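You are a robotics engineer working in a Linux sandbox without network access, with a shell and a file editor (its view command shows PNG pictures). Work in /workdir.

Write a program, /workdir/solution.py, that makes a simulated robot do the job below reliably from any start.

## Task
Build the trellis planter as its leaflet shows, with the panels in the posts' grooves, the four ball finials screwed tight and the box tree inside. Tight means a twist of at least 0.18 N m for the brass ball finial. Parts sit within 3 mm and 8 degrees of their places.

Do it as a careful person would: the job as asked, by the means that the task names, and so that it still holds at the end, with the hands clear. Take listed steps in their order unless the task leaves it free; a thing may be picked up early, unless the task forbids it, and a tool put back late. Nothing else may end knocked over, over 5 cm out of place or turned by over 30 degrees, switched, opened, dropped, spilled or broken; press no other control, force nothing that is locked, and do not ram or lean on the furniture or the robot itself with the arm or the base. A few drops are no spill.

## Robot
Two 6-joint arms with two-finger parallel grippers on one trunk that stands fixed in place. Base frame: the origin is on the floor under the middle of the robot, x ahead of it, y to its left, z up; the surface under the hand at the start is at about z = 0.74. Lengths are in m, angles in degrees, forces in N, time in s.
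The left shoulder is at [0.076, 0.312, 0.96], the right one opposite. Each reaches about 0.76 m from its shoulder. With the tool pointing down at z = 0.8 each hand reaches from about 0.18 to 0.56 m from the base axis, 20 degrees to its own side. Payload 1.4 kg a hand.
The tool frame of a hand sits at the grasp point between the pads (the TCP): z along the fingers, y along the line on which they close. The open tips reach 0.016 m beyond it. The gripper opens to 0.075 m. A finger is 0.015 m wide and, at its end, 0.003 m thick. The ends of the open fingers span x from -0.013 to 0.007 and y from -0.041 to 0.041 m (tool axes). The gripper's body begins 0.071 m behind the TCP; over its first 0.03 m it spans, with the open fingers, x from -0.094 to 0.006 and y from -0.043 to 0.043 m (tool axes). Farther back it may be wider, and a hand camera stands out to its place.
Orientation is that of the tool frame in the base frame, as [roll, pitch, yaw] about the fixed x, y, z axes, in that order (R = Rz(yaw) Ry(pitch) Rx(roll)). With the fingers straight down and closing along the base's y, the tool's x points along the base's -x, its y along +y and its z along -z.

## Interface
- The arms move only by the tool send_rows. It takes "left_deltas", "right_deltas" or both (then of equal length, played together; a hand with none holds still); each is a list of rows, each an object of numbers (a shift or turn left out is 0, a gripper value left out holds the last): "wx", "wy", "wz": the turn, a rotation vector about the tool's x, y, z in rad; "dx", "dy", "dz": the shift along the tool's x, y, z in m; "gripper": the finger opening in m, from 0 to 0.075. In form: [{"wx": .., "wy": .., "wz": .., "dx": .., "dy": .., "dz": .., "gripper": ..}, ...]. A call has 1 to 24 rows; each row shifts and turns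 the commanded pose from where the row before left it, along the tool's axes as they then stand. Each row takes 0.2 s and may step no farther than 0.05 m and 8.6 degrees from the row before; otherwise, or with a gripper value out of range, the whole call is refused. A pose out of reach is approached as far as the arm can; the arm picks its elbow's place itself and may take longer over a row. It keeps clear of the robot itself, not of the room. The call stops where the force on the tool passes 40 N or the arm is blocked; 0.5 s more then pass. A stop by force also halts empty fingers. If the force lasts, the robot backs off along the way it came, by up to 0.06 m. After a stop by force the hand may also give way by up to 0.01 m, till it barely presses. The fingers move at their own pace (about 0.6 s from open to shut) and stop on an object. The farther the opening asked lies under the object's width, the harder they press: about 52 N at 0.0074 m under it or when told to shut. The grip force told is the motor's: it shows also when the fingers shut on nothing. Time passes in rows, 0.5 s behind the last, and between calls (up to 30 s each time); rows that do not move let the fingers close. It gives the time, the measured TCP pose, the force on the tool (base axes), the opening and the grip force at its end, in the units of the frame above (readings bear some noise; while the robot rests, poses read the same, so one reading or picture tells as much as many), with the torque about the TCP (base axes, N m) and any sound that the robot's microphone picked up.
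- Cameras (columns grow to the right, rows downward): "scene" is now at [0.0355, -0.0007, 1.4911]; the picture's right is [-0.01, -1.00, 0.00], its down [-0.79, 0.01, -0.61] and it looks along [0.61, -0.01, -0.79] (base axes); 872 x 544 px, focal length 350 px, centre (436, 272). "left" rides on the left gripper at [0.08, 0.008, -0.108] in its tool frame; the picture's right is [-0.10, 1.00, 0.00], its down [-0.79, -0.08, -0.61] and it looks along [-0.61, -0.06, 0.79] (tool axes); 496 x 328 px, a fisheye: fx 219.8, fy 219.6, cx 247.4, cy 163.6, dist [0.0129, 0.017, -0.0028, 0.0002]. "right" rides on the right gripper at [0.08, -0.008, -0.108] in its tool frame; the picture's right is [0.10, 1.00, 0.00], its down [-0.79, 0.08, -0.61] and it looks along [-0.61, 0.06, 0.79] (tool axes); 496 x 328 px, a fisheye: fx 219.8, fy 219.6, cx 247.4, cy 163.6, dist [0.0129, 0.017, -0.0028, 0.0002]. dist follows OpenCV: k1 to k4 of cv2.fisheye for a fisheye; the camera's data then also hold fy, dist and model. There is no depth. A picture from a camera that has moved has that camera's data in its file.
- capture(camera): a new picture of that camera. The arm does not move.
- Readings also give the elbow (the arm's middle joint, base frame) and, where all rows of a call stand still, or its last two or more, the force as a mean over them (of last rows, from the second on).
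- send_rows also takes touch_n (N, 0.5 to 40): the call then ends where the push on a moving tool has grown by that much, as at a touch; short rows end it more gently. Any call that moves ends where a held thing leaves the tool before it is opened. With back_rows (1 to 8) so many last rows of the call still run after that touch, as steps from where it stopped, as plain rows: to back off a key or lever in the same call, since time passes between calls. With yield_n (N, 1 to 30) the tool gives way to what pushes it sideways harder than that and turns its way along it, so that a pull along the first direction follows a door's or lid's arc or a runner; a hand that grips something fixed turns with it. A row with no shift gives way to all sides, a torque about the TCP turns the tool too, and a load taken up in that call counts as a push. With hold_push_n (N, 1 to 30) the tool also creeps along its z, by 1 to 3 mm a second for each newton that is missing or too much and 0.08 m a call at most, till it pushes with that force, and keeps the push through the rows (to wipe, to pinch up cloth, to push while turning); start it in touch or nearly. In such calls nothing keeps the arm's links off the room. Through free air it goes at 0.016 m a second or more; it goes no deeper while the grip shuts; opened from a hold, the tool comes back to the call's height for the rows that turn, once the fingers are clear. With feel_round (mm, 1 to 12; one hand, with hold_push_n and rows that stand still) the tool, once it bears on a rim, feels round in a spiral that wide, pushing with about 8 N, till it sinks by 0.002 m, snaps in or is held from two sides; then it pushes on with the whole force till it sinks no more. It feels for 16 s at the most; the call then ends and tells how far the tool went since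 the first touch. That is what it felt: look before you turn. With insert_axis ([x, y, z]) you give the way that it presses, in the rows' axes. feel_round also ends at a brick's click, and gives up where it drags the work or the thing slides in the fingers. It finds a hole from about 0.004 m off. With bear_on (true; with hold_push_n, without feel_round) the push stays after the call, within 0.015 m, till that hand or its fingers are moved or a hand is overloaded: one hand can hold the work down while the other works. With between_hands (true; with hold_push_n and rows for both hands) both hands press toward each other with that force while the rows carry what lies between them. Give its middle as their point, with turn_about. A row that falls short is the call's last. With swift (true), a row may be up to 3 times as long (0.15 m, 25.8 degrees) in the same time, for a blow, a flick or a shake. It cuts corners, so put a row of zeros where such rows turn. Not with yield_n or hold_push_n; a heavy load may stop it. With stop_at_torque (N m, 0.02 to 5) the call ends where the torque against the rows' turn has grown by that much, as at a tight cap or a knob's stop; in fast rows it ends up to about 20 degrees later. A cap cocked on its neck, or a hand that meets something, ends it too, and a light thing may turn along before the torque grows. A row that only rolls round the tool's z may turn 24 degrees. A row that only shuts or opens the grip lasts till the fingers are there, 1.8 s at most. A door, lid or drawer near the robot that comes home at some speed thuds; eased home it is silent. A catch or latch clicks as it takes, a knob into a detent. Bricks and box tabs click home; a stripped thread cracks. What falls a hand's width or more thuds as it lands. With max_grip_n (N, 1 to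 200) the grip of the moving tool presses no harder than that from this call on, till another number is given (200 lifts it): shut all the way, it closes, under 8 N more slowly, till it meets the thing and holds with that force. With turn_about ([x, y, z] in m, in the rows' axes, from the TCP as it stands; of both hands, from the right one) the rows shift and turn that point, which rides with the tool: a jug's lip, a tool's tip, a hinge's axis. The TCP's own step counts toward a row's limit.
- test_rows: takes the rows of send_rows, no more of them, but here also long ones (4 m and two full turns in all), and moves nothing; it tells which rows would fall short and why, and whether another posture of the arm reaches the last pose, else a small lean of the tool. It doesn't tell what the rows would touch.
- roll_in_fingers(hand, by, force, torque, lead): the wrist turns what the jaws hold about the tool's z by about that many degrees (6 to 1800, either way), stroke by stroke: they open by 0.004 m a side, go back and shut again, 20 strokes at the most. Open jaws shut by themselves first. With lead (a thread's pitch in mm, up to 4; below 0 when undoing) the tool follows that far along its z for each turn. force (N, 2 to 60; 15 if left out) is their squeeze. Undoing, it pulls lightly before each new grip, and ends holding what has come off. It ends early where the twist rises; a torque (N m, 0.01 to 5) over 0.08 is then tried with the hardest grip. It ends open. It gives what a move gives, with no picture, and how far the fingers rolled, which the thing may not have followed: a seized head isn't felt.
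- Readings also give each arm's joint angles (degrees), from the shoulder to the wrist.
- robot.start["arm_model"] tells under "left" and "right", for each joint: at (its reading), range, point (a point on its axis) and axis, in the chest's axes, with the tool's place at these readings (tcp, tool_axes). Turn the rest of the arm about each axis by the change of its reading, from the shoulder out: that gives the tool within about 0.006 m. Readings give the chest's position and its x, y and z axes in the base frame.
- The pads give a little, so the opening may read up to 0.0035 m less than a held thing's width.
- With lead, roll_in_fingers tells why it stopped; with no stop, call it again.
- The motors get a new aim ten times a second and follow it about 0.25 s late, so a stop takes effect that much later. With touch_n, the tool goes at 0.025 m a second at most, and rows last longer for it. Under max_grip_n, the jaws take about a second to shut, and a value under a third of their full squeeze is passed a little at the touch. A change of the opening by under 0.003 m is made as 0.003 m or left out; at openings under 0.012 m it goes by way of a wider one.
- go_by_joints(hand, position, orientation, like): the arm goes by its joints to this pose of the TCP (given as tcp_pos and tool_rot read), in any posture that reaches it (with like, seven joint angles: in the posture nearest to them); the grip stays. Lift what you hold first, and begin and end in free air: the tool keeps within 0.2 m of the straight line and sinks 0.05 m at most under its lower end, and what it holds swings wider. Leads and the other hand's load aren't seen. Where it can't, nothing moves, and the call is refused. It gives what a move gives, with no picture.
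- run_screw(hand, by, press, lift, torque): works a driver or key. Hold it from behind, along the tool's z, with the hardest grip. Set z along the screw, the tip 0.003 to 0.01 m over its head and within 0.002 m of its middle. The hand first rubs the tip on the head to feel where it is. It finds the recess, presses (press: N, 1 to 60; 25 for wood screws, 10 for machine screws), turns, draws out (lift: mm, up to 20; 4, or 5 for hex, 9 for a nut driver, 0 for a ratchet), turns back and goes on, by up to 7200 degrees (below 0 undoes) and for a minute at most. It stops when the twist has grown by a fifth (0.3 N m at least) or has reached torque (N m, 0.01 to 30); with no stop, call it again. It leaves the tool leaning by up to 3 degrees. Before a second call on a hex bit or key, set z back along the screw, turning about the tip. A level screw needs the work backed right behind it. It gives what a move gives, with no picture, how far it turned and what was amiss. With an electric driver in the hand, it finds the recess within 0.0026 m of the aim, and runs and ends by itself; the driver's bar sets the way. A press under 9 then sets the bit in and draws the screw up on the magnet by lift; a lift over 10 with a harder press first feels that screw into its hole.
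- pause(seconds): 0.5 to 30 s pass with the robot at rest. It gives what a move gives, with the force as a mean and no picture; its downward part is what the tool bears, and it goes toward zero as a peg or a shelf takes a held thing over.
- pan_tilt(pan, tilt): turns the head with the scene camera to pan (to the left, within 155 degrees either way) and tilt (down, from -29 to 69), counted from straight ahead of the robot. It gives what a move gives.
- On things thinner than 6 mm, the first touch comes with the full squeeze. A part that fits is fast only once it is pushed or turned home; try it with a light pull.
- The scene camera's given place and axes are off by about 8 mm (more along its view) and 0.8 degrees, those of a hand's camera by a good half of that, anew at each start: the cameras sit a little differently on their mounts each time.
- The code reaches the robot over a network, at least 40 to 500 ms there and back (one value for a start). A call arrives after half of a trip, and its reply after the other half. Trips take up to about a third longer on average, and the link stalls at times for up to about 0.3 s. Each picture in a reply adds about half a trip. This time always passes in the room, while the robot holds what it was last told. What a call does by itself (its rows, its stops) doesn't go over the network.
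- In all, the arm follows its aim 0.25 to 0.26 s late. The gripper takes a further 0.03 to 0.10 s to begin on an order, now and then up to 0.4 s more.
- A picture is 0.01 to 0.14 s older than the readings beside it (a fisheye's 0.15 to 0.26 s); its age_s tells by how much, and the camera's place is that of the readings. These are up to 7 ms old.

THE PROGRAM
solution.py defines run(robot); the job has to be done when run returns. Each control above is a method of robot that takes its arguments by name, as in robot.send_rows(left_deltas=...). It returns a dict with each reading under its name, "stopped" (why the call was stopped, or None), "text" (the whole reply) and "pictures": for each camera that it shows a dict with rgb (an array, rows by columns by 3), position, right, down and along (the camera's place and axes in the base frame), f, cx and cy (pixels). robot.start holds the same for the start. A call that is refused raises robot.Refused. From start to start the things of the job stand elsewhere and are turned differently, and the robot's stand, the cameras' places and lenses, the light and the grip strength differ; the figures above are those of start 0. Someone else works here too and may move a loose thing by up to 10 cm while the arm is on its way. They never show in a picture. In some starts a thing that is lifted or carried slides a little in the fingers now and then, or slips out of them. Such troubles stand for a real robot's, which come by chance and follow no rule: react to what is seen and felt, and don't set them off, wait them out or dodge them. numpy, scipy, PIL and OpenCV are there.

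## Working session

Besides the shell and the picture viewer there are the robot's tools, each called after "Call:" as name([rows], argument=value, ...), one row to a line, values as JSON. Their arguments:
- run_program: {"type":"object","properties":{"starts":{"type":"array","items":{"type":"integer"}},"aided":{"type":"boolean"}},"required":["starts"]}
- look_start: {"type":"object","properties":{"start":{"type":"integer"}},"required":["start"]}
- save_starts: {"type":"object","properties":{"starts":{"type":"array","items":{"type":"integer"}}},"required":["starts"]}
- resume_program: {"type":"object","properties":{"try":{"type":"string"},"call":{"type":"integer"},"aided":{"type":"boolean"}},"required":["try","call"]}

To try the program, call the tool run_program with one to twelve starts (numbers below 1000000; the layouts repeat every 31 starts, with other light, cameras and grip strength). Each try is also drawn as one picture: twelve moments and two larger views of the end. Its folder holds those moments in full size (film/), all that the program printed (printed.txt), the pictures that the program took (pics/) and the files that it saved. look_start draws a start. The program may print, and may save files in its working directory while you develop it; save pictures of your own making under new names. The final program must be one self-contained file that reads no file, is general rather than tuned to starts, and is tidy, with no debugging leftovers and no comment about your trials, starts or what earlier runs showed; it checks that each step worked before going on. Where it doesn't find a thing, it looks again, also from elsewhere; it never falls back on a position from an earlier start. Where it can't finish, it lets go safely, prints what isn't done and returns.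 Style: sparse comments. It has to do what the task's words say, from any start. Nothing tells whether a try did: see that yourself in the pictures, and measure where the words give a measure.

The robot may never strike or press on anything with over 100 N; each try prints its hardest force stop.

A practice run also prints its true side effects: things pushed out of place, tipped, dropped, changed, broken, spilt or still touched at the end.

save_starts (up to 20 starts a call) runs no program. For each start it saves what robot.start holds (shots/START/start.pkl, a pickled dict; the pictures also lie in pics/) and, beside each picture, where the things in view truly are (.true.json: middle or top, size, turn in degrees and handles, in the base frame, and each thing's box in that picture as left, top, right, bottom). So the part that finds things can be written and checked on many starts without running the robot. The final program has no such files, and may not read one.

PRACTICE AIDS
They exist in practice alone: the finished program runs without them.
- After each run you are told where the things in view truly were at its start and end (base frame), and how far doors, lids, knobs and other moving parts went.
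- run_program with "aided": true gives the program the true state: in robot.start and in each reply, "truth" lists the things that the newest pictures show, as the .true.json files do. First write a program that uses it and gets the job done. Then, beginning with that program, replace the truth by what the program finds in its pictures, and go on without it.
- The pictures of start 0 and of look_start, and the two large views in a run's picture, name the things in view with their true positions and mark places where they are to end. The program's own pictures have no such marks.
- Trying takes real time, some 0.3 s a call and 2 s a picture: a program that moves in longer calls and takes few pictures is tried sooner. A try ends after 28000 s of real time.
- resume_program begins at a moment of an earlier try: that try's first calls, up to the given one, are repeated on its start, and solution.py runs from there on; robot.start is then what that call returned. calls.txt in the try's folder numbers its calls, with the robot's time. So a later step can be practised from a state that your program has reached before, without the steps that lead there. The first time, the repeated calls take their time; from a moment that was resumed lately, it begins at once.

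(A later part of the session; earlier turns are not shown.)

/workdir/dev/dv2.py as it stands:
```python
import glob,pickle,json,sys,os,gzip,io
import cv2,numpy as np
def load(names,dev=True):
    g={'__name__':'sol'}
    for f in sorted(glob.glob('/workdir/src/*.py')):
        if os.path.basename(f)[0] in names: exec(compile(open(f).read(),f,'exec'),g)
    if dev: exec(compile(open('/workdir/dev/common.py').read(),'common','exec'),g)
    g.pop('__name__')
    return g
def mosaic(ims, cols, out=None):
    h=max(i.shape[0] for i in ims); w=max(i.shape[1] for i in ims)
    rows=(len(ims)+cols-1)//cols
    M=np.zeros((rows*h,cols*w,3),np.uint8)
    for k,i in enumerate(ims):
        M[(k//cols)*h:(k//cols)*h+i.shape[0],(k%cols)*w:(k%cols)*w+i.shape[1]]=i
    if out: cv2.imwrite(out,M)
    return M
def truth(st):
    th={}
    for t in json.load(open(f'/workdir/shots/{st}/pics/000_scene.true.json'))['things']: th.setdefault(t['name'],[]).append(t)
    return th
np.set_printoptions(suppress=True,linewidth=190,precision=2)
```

```bash
cd /workdir; for s in 35 39 38 42; do echo "## $s"; sed -n '/== tree/,$p' runs/024_start$s/printed.txt | grep -E '^(==|   look|TROUBLE|hover|seen|down|seated|plan|   !!)' | cut -c1-140 | awk '!/moved \[0. 0. 0.\]/ || c++<5' | head -22; done
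```

```text
## 35
== tree call 653
plan 4.0
   look 474 call 657 tree 0.76 moved [ 2.  -1.2  1.7] [ 0.1 -0.2 -0.1] (0.2s)
   look 475 call 657 tree 0.77 moved [0. 0. 0.] [0. 0. 0.] (0.2s)
   look 476 call 659 tree 0.64 moved [-0.3  5.6  0.8] [ 0.2 -0.   0.1] (0.2s)
   look 477 call 659 tree 0.63 moved [0. 0. 0.] [0. 0. 0.] (0.3s)
   look 478 call 661 tree 0.58 moved [ 0.9 -3.9  0.5] [-0.1 -0.  -0.1] (0.2s)
   look 479 call 661 tree 0.60 moved [0. 0. 0.] [0. 0. 0.] (0.3s)
   look 480 call 666 tree 0.57 moved [-2.6  4.2  0.5] [ 1.3  0.7 -0.1] (0.2s)
   look 481 call 666 tree 0.58 moved [0. 0. 0.] [0. 0. 0.] (0.2s)
   look 482 call 666 tree 0.59 moved [0. 0. 0.] [0. 0. 0.] (0.3s)
TROUBLE tree the base is not where it was call 670
============================================================================================================================================
## 39
== tree call 649
plan 2.0
   look 487 call 653 tree 0.75 moved [-2.3 -0.3 -0.3] [-0.1  0.1  0.1] (0.2s)
   look 488 call 653 tree 0.75 moved [0. 0. 0.] [0. 0. 0.] (0.2s)
   look 489 call 655 tree 0.67 moved [-0.   1.2  0.6] [-0. -0.  0.] (0.2s)
   look 490 call 655 tree 0.67 moved [0. 0. 0.] [0. 0. 0.] (0.3s)
   look 491 call 657 tree 0.64 moved [0.2 2.3 0.7] [ 0.  -0.1  0. ] (0.2s)
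   look 492 call 657 tree 0.65 moved [0. 0. 0.] [0. 0. 0.] (0.3s)
   look 493 call 661 tree 0.61 moved [ 0.1 -0.4  0.7] [-0.1  0.   0. ] (0.2s)
   look 494 call 661 tree 0.61 moved [0. 0. 0.] [0. 0. 0.] (0.2s)
   look 495 call 661 tree 0.64 moved [0. 0. 0.] [0. 0. 0.] (0.3s)
TROUBLE tree the base is not where it was call 665
============================================================================================================================================
## 38
== tree call 593
plan 0.2885627760998256
   look 420 call 597 tree 0.79 moved [-2.5 -5.6 -2.4] [-0.4  0.3 -0.1] (0.2s)
   look 421 call 597 tree 0.77 moved [0. 0. 0.] [0. 0. 0.] (0.2s)
   look 422 call 599 tree 0.75 moved [-1.3  3.  -0. ] [-0.1  0.   0.1] (0.2s)
   look 423 call 599 tree 0.75 moved [0. 0. 0.] [0. 0. 0.] (0.2s)
   look 424 call 601 tree 0.72 moved [-0.1 -1.6 -0.3] [-0.1  0.   0. ] (0.2s)
   look 425 call 601 tree 0.73 moved [0. 0. 0.] [0. 0. 0.] (0.3s)
   look 426 call 605 tree 0.64 moved [-0.1  0.4 -0.6] [ 0.2 -0.1 -0. ] (0.3s)
   look 427 call 605 tree 0.64 moved [0. 0. 0.] [0. 0. 0.] (0.2s)
   look 428 call 605 tree 0.64 moved [0. 0. 0.] [0. 0. 0.] (0.3s)
   look 429 call 609 base+finial+panel+post+rim 0.81 moved [1.9 6.3 3. ] [ 0.6 -0.2 -0.3] (0.8s)
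   look 431 call 609 tree 0.59 moved [ 0.2 -0.  -0. ] [-0.  -0.1 -0. ] (0.2s)
   look 434 call 611 base+finial+panel+post+rim 0.81 moved [2.4 1.9 1.2] [ 0.3 -0.1 -0.6] (0.9s)
   look 436 call 611 tree 0.60 moved [-0.1 -0.   0. ] [-0. -0. -0.] (0.1s)
hover 0.0 0.0 [1.6 0.5 33.1 | -0.1 -0.4 0.5] TRUE [-2.1  0.7 58.5] yaw 35 tilt 1
   look 439 call 613 base+finial+panel+post+rim 0.78 moved [0.2 0.7 0. ] [ 0.1 -0.1  0.2] (0.9s)
   look 441 call 613 tree 0.54 moved [-0.2 -0.   0.2] [0. 0. 0.] (0.1s)
seen [1.8 0.4 12.9 | 0.0 -0.4 -0.2] TRUE [-2.2  1.7 37.5] yaw 35 tilt 1
down [1.3 0.8 3.2 | 0.1 -0.2 0.1]
   look 444 call 620 base+finial+panel+post+rim+tree 0.76 moved [-1.  -1.5 -1.4] [-0.2  0.1 -0.1] (1.0s)
seated tree 0.73 [-2.5 -0.3 1.2 | 0.1 -0.0 0.0] TRUE [ 1.1 -0.9 26.5] yaw 35 tilt 0
## 42
== tree call 686
plan 0.0
   look 584 call 691 tree 0.69 moved [ 1.3 -3.   0.3] [-0.2 -0.  -0.1] (0.2s)
   look 585 call 691 tree 0.68 moved [0. 0. 0.] [0. 0. 0.] (0.2s)
   look 586 call 693 tree 0.66 moved [0.2 3.2 0.6] [ 0.  -0.   0.1] (0.2s)
   look 587 call 693 tree 0.67 moved [0. 0. 0.] [0. 0. 0.] (0.3s)
   look 588 call 695 tree 0.63 moved [-0.2 -2.  -0. ] [-0.1  0.   0. ] (0.2s)
   look 589 call 695 tree 0.64 moved [0. 0. 0.] [0. 0. 0.] (0.3s)
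   look 590 call 700 tree 0.60 moved [0.  1.5 0.3] [ 0.5  0.  -0. ] (0.2s)
   look 591 call 700 tree 0.60 moved [0. 0. 0.] [0. 0. 0.] (0.2s)
   look 592 call 700 tree 0.59 moved [0. 0. 0.] [0. 0. 0.] (0.3s)
   look 593 call 704 base+finial+panel+post+rim 0.85 moved [3.3 3.8 1.7] [ 0.3 -0.2 -0.5] (0.8s)
   look 594 call 704 tree 0.62 moved [ 0.4  0.  -0.1] [-0.  -0.1 -0. ] (0.2s)
   look 597 call 706 base+finial+panel+post+rim 0.76 moved [2.5 0.8 2.3] [ 0.4 -0.1 -0.5] (0.9s)
   look 599 call 706 tree 0.60 moved [-0.2 -0.1  0.2] [-0. -0. -0.] (0.1s)
hover 0.0 0.0 [3.2 3.1 31.2 | 0.1 -0.1 0.5] TRUE [-6.  -1.  55.5] yaw 40 tilt 0
   look 602 call 708 base+finial+panel+post+rim 0.80 moved [-2.2  2.6  0.4] [0.2 0.1 0.6] (0.9s)
   look 604 call 708 tree 0.62 moved [-0.2 -0.   0.3] [-0. -0.  0.] (0.2s)
seen [1.2 -2.1 11.3 | -0.0 -0.2 -0.6] TRUE [-1.   2.  35.5] yaw 39 tilt 0
down [0.3 0.3 1.8 | 0.1 0.0 0.2]
   look 607 call 714 base+finial+panel+post+rim+tree 0.77 moved [-0.2 -1.7 -1.9] [-0.2  0.2 -0.4] (1.0s)
seated tree 0.80 [-0.7 0.4 2.4 | 0.0 -0.1 0.0] TRUE [-2.  -1.  26.5] yaw 40 tilt 0
```

```bash
cd /workdir/dev; sed -n '/== tree/,$p' ../runs/024_start35/printed.txt | grep -E 'base\+' | cut -c1-100;  sed -n '/== panel 2/,$p' ../runs/024_start37/printed.txt | grep -E 'look|hover|seen' | cut -c1-120 | head -24; sed -n '/== finial 1/,$p' ../runs/024_start41/printed.txt | grep -E 'look|hover|felt' | cut -c1-120 | head -24; python show.py 024_start35 478 480 483 484 -s 1.4
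```

```text
   look 483 call 670 base+finial+panel+post+rim 0.00 moved [0. 0. 0.] [0. 0. 0.] (0.0s)
   look 484 call 670 base+finial+panel+post+rim 0.00 moved [0. 0. 0.] [0. 0. 0.] (0.0s)
   look 164 call 266 panel+rack 0.91 moved [ 0.2  3.6 -0. ] [ 0.2 -0.   0.2] (0.5s)
   look 165 call 268 panel+rack 0.92 moved [0.3 0.5 0.8] [ 0.1 -0.1  0. ] (0.4s)
   look 166 call 270 panel+rack 0.92 moved [-0.   0.7 -0.1] [ 0.   0.  -0.1] (0.4s)
   look 167 call 274 panel 0.90 moved [-4.4  0.6 -0.2] [ 0.1  2.3 -0.6] (0.2s)
   look 168 call 279 base+panel+post 0.82 moved [-2.  -2.1 -0.3] [-0.4  0.4 -0. ] (0.7s)
   look 169 call 279 base+panel+post 0.82 moved [0. 0. 0.] [0. 0. 0.] (0.9s)
   look 170 call 279 panel 0.66 moved [-0.2  0.   0.2] [0. 0. 0.] (0.2s)
   look 171 call 279 panel 0.77 moved [-5.   0.  -0.8] [ 0.   2.8 -0. ] (0.2s)
   look 172 call 279 panel 0.87 moved [0. 0. 0.] [0. 0. 0.] (0.2s)
   look 173 call 281 base+panel+post 0.81 moved [-0.1 -0.5  0.2] [-0.2  0.1 -0.1] (0.6s)
   look 174 call 281 base+panel+post 0.81 moved [0. 0. 0.] [0. 0. 0.] (0.7s)
hover 0.0 0.0 [-4.0 1.5 94.3 | 0.6 0.9 0.2] TRUE [ 56.    1.9 119.5] yaw 0 tilt 4
   look 175 call 283 base+panel+post 0.81 moved [ 1.6 -0.9  0.6] [-0.2 -0.1  0.2] (0.7s)
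   look 176 call 283 base+panel+post 0.81 moved [0. 0. 0.] [0. 0. 0.] (0.8s)
seen [-4.0 2.0 83.1 | 0.6 0.5 -0.2] TRUE [ 55.    1.9 108.5] yaw 0 tilt 5
   look 177 call 285 base+panel+post 0.82 moved [-1.6  0.7 -0.4] [0.  0.2 0. ] (0.7s)
   look 178 call 285 base+panel+post 0.82 moved [0. 0. 0.] [0. 0. 0.] (0.7s)
   look 179 call 285 panel 0.72 moved [-1.2  0.  -0.1] [ 0.   0.6 -0. ] (0.1s)
   look 180 call 285 panel 0.78 moved [-1.7  0.  -0.3] [ 0.   0.9 -0. ] (0.2s)
   look 181 call 285 panel 0.78 moved [0. 0. 0.] [0. 0. 0.] (0.2s)
   look 182 call 287 base+panel+post 0.83 moved [-0.2 -0.7 -0.5] [-0.   0.1 -0.2] (0.7s)
   look 183 call 287 base+panel+post 0.83 moved [0. 0. 0.] [0. 0. 0.] (0.8s)
hover 1.3 0.0 [-4.3 3.2 100.9 | 0.4 0.7 -0.0] TRUE [ 53.9   2.8 126.5] yaw 0 tilt 5
   look 184 call 289 base+panel+post 0.82 moved [ 0.4 -0.9 -0.5] [-0.1  0.   0.3] (0.7s)
   look 224 call 362 finial 0.90 moved [-3.2 -9.6 -0.3] [-0.1  0.1  0. ] (0.2s)
   look 225 call 364 finial 0.81 moved [-0.4  1.3  0.2] [-0.  0. -0.] (0.2s)
   look 226 call 364 finial 0.82 moved [0. 0. 0.] [0. 0. 0.] (0.2s)
   look 227 call 366 finial 0.80 moved [-0.1  0.2  0.1] [-0. -0. -0.] (0.2s)
   look 228 call 366 finial 0.81 moved [0. 0. 0.] [0. 0. 0.] (0.2s)
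   look 229 call 370 finial 0.75 moved [-0.3 -0.2 -0.3] [-0.1 -0.2  0. ] (0.2s)
   look 230 call 370 finial 0.75 moved [0. 0. 0.] [0. 0. 0.] (0.2s)
   look 231 call 370 finial 0.76 moved [0. 0. 0.] [0. 0. 0.] (0.2s)
   look 232 call 374 base+panel+post+rim 0.62 moved [2.1 0.4 2.3] [ 0.2 -0.3 -0.4] (0.9s)
   look 233 call 374 base+panel+post+rim 0.61 moved [0. 0. 0.] [0. 0. 0.] (1.2s)
   look 234 call 374 finial 0.67 moved [ 0.1 -0.1  0.1] [-0.  -0.1  0. ] (0.1s)
   look 235 call 374 finial 0.66 moved [0. 0. 0.] [0. 0. 0.] (0.2s)
   look 236 call 374 finial 0.65 moved [0. 0. 0.] [0. 0. 0.] (0.2s)
   look 237 call 376 base+panel+post+rim 0.55 moved [-0.7  0.5  0.2] [0.  0.  0.1] (1.0s)
   look 238 call 376 base+panel+post+rim 0.56 moved [0. 0. 0.] [0. 0. 0.] (1.0s)
   look 239 call 376 finial 0.64 moved [ 0.1 -0.  -0.1] [-0.1 -0.1  0. ] (0.1s)
   look 240 call 376 finial 0.64 moved [0. 0. 0.] [0. 0. 0.] (0.1s)
   look 241 call 376 finial 0.64 moved [0. 0. 0.] [0. 0. 0.] (0.2s)
hover 0.0 0.0 [-0.2 0.2 14.1 | 0.0 -0.1 -0.2] TRUE [ 53.2 -56.8 138.5] yaw -44 tilt 1
   look 242 call 380 base+panel+post+rim 0.57 moved [-0.2 -0.4 -0.4] [-0.1  0.1 -0.2] (0.9s)
   look 243 call 380 base+panel+post+rim 0.55 moved [0. 0. 0.] [0. 0. 0.] (1.0s)
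   look 244 call 380 finial 0.62 moved [-0.  0.  0.] [-0. -0.  0.] (0.1s)
   look 245 call 380 finial 0.61 moved [0. 0. 0.] [0. 0. 0.] (0.2s)
   look 246 call 380 finial 0.61 moved [0. 0. 0.] [0. 0. 0.] (0.2s)
```

View /workdir/v/a.png

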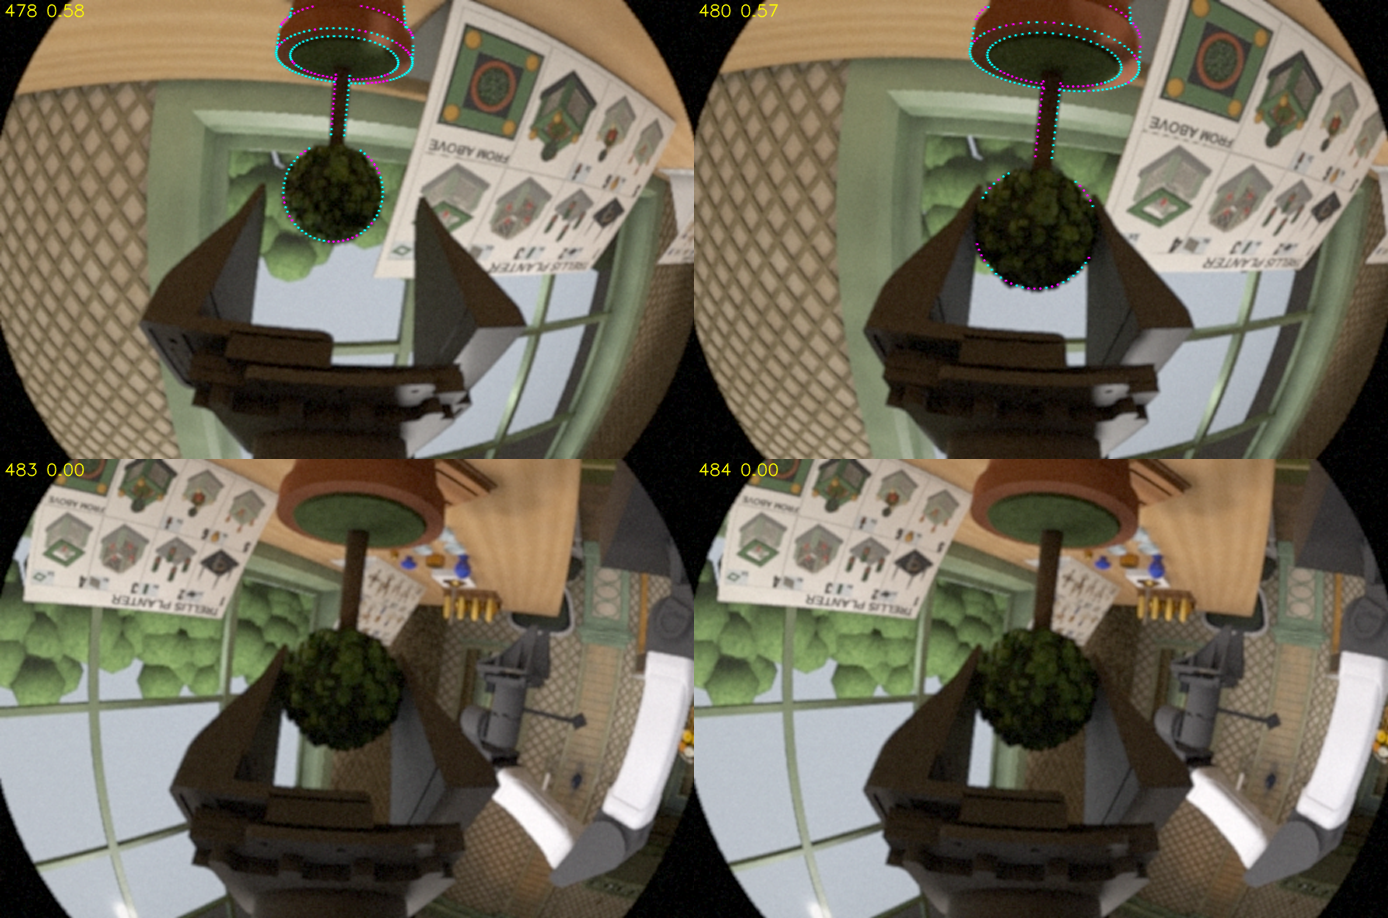

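```bash
cd /workdir; for r in runs/024_start*; do grep -E '!! [0-9]+ send_rows.*first touch' $r/printed.txt | while read -r l; do n=$(echo "$l" | awk '{print $2}'); t=$(awk -v n=$n '$1==n-1{a=$2} $1==n{printf "%.1f",$2-a}' $r/calls.txt); echo "${r#runs/024_start} $n ${t}s $(echo "$l" | grep -oE '(None|it sank|gave up[^;]*|touch: \[[^]]*\])' | head -2 | tr '\n' ' ') $(grep -A8 -F "$l" $r/printed.txt | grep -m1 '^felt' | sed -E 's/\| [^]]*\]/]/; s/yaw.*//')"; done; done | awk '!($1==41 && c++>2)'; cd dev; python show.py 024_start41 237 239 242 244 -s 3.5 -b 160,70,360,220 
```

```text
32 392 17.9s None touch: [-0.0001, -0.0001, -0.0002]  felt False [-0.1 -0.5 1.7 ] TRUE [ 56.1 -56.  127.5] 
32 417 17.9s None touch: [-0.0001, -0.0001, -0.0003]  felt False [0.1 -0.2 1.9 ] TRUE [ 57.   56.  127.5] 
32 442 17.0s None touch: [-0.0014, -0.001, -0.0004]  felt False [2.8 2.5 7.5 ] TRUE [-58.1  54.1 133.5] 
32 450 17.9s None touch: [0.0, -0.0001, -0.0002]  felt False [3.9 0.4 8.1 ] TRUE [-58.   57.1 134.5] 
32 458 8.3s it sank touch: [0.0018, 0.0004, -0.0053]  felt True [0.5 -0.1 1.5 ] TRUE [-55.1  56.  127.5] 
32 483 17.2s None touch: [-0.0002, 0.0001, -0.0003]  felt False [1.9 1.7 7.5 ] TRUE [-59.  -57.  133.5] 
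32 491 17.9s None touch: [-0.0001, -0.0001, -0.0003]  felt False [0.1 -0.2 1.5 ] TRUE [-56.  -56.1 127.5] 
35 388 17.6s None touch: [0.0, -0.0001, -0.0003]  felt False [-0.5 -0.5 2.3 ] TRUE [-55.1 -56.  127.5] 
35 413 17.8s None touch: [-0.0001, -0.0001, -0.0003]  felt False [-1.3 -0.7 1.8 ] TRUE [ 56.  -56.1 127.5] 
35 438 17.8s None touch: [0.0, -0.0001, -0.0003]  felt False [-0.0 -0.8 2.2 ] TRUE [-56.   56.1 127.5] 
35 463 17.3s None touch: [-0.0001, 0.0002, -0.0002]  felt False [0.3 1.8 6.9 ] TRUE [ 53.2  54.9 133.5] 
35 471 17.0s None touch: [-0.0001, 0.0002, -0.0002]  felt False [2.1 -0.0 6.6 ] TRUE [ 53.1  56.9 133.5] 
35 479 17.0s None touch: [-0.0002, 0.0002, -0.0004]  felt False [-1.2 0.1 6.3 ] TRUE [ 56.2  55.  133.5] 
35 487 17.0s None touch: [0.0, 0.0001, -0.0004]  felt False [-0.5 0.6 6.1 ] TRUE [ 55.2  55.  133.5] 
35 495 18.1s None touch: [-0.0001, 0.0001, -0.0001]  felt False [4.1 -0.4 6.2 ] TRUE [ 53.   57.9 133.5] 
35 503 17.7s None touch: [-0.0001, 0.0001, -0.0004]  felt False [1.1 1.5 6.2 ] TRUE [ 53.2  54.9 133.5] 
35 511 9.6s it sank touch: [0.0009, 0.0006, -0.0055]  felt True [0.2 -0.7 0.7 ] TRUE [ 56.1  57.  127.5] 
36 392 17.8s None touch: [0.0, -0.0001, -0.0003]  felt False [-0.6 0.0 2.2 ] TRUE [-56.1  55.  127.5] 
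36 417 17.6s None touch: [0.0003, -0.0001, -0.0002]  felt False [1.8 -0.1 7.8 ] TRUE [-57.  -55.  133.5] 
36 425 18.0s None touch: [0.0001, 0.0, -0.0003]  felt False [0.0 0.3 2.0 ] TRUE [-56.  -56.1 127.5] 
36 450 17.0s None touch: [-0.0004, 0.0, 0.0]  felt False [0.6 0.1 8.3 ] TRUE [ 54.2 -53.9 133.5] 
36 458 17.0s None touch: [-0.0004, -0.0001, 0.0]  felt False [2.4 0.5 8.5 ] TRUE [ 53.2 -53.9 133.5] 
36 466 17.6s None touch: [0.0, -0.0001, -0.0002]  felt False [-1.4 -0.1 2.9 ] TRUE [ 56.1 -56.  127.5] 
36 491 17.8s None touch: [0.0, -0.0001, -0.0003]  felt False [-0.9 -0.1 1.4 ] TRUE [ 56.   56.1 127.5] 
38 368 17.2s None touch: [-0.0003, 0.0001, -0.0001]  felt False [0.0 0.9 6.5 ] TRUE [ 56.4 -58.4 133.5] 
38 376 17.4s None touch: [-0.0001, -0.0001, -0.0002]  felt False [0.7 -1.1 1.5 ] TRUE [ 56.1 -55.4 127.5] 
38 401 17.7s None touch: [0.0, -0.0001, -0.0002]  felt False [1.6 -0.9 2.0 ] TRUE [ 56.4  56.2 127.5] 
38 426 17.7s None touch: [0.0001, -0.0003, -0.0001]  felt False [2.0 0.6 7.2 ] TRUE [-58.3  57.2 133.5] 
38 434 17.6s None touch: [0.0, -0.0001, -0.0004]  felt False [0.8 -0.5 1.3 ] TRUE [-56.1  55.4 127.5] 
38 459 16.8s None touch: [-0.0002, 0.0, -0.0001]  felt False [2.3 -0.2 6.9 ] TRUE [-58.4 -56.4 133.5] 
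38 467 17.6s None touch: [-0.0001, -0.0001, -0.0002]  felt False [0.2 -0.6 0.9 ] TRUE [-56.5 -55.2 127.5] 
39 415 17.9s None touch: [-0.0001, -0.0001, -0.0003]  felt False [-1.5 -0.5 0.3 ] TRUE [-55.7 -56.3 127.5] 
39 441 17.9s None touch: [-0.0004, -0.0001, 0.0]  felt False [1.0 -0.2 5.6 ] TRUE [ 53.3 -56.1 133.5] 
39 449 17.5s None touch: [-0.0004, 0.0001, 0.0]  felt False [1.6 0.6 5.5 ] TRUE [ 52.3 -56.3 133.5] 
39 457 17.9s None touch: [-0.0002, -0.0001, -0.0003]  felt False [-1.4 -1.7 0.3 ] TRUE [ 56.4 -56.7 127.5] 
39 482 17.7s None touch: [-0.0001, -0.0001, -0.0003]  felt False [-0.3 -1.4 -0.4 ] TRUE [ 56.8  55.4 127.5] 
39 507 17.7s None touch: [0.0, 0.0001, -0.0002]  felt False [0.1 1.4 5.1 ] TRUE [-57.2  54.6 133.5] 
39 515 17.9s None touch: [0.0, -0.0001, -0.0002]  felt False [0.4 -0.6 -0.1 ] TRUE [-55.3  55.8 127.5] 
41 378 16.8s None touch: [-0.0004, 0.0, -0.0001]  felt False [0.2 -0.5 7.8 ] TRUE [ 53.2 -56.8 133.5] 
41 386 16.8s None touch: [-0.0004, 0.0, -0.0001]  felt False [1.6 0.2 7.7 ] TRUE [ 52.2 -56.8 133.5] 
41 394 16.8s None touch: [-0.0004, 0.0001, -0.0002]  felt False [-1.1 0.0 7.5 ] TRUE [ 54.1 -57.9 133.5] 
42 403 17.9s None touch: [-0.0001, 0.0, -0.0003]  felt False [-0.3 -1.0 0.8 ] TRUE [ 56.   57.  127.5] 
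42 428 17.0s None touch: [0.0001, -0.0004, 0.0]  felt False [0.9 1.1 6.9 ] TRUE [ 54.  -56.  133.5] 
42 436 16.9s None touch: [0.0001, -0.0004, 0.0]  felt False [0.4 0.5 7.2 ] TRUE [ 55.  -55.  133.5] 
42 444 16.9s None touch: [0.0001, -0.0004, -0.0001]  felt False [-3.2 1.1 7.1 ] TRUE [ 57.  -58.  133.5] 
42 452 17.0s None touch: [0.0001, -0.0003, 0.0]  felt False [0.1 0.9 7.2 ] TRUE [ 55.  -56.  133.5] 
42 460 16.9s None touch: [0.0001, -0.0004, 0.0]  felt False [2.3 0.9 7.2 ] TRUE [ 53.  -54.  133.5] 
42 468 16.9s None touch: [0.0001, -0.0004, 0.0]  felt False [-0.6 1.0 7.4 ] TRUE [ 55.  -56.  133.5] 
42 476 17.7s None touch: [-0.0001, -0.0001, -0.0003]  felt False [-0.9 -1.4 2.2 ] TRUE [ 57.  -55.  127.5] 
42 503 17.5s None touch: [-0.0001, -0.0001, -0.0003]  felt False [-0.5 -0.2 1.5 ] TRUE [-56.   56.  127.5] 
42 531 17.7s None touch: [0.0003, -0.0001, -0.0003]  felt False [3.0 -0.2 6.7 ] TRUE [-59.  -55.  133.5] 
42 539 17.4s None touch: [0.0002, -0.0001, -0.0003]  felt False [2.3 0.6 6.4 ] TRUE [-58.  -56.  133.5] 
42 547 16.8s None touch: [-0.0003, 0.0001, -0.0006]  felt False [-0.5 2.7 6.2 ] TRUE [-56.  -59.  133.5] 
42 555 16.9s None touch: [-0.0002, 0.0001, -0.0005]  felt False [-0.4 2.0 6.0 ] TRUE [-55.  -59.  133.5] 
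42 563 17.9s None touch: [-0.0001, 0.0, -0.0004]  felt False [0.5 -0.3 0.4 ] TRUE [-56.  -56.  127.5] 
43 406 17.7s None touch: [-0.0001, -0.0001, -0.0002]  felt False [0.2 -1.3 1.7 ] TRUE [ 56.2 -55.6 127.5] 
43 432 17.5s None touch: [-0.0001, 0.0, -0.0002]  felt False [0.5 0.9 7.6 ] TRUE [-57.6 -56.4 133.5] 
43 440 17.7s None touch: [-0.0001, 0.0, -0.0002]  felt False [0.6 2.3 7.4 ] TRUE [-58.4 -57.5 133.5] 
43 448 16.9s None touch: [-0.0001, 0.0001, -0.0003]  felt False [-1.2 -0.1 7.1 ] TRUE [-56.3 -58.3 133.5] 
43 456 17.5s None touch: [-0.0001, 0.0001, -0.0003]  felt False [0.4 1.4 7.1 ] TRUE [-57.4 -57.4 133.5] 
43 464 17.0s None touch: [-0.0001, 0.0001, -0.0002]  felt False [1.4 3.4 7.1 ] TRUE [-60.5 -56.8 133.5] 
43 472 17.5s None touch: [-0.0002, 0.0001, -0.0003]  felt False [-0.9 2.4 7.0 ] TRUE [-57.3 -58.4 133.5] 
43 480 2.8s it sank touch: [0.0006, 0.0002, -0.0054]  felt True [0.5 -0.7 1.6 ] TRUE [-55.6 -56.2 127.5] 
43 505 17.7s None touch: [-0.0002, -0.0001, -0.0002]  felt False [0.4 -1.6 1.8 ] TRUE [ 55.6  56.2 127.5] 
43 530 17.7s None touch: [-0.0001, -0.0001, -0.0003]  felt False [0.6 0.6 8.0 ] TRUE [-57.1  54.5 133.5] 
43 538 17.3s None touch: [-0.0002, -0.0001, -0.0004]  felt False [3.2 0.3 8.0 ] TRUE [-58.2  55.3 133.5] 
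43 546 17.3s None touch: [-0.0001, -0.0001, -0.0008]  felt False [0.8 0.9 7.6 ] TRUE [-55.9  53.6 133.5] 
43 554 17.5s None touch: [-0.0002, -0.0001, -0.0007]  felt False [2.3 0.4 7.7 ] TRUE [-57.1  54.5 133.5] 
43 562 17.5s None touch: [0.0, -0.0001, -0.0003]  felt False [3.5 0.2 7.4 ] TRUE [-59.2  55.2 133.5] 
43 570 17.7s None touch: [-0.0002, -0.0001, -0.0006]  felt False [0.9 2.1 7.4 ] TRUE [-56.8  52.5 133.5] 
43 578 17.5s None touch: [-0.0001, 0.0, -0.0003]  felt False [0.8 -1.1 1.7 ] TRUE [-56.2  55.6 127.5] 
```

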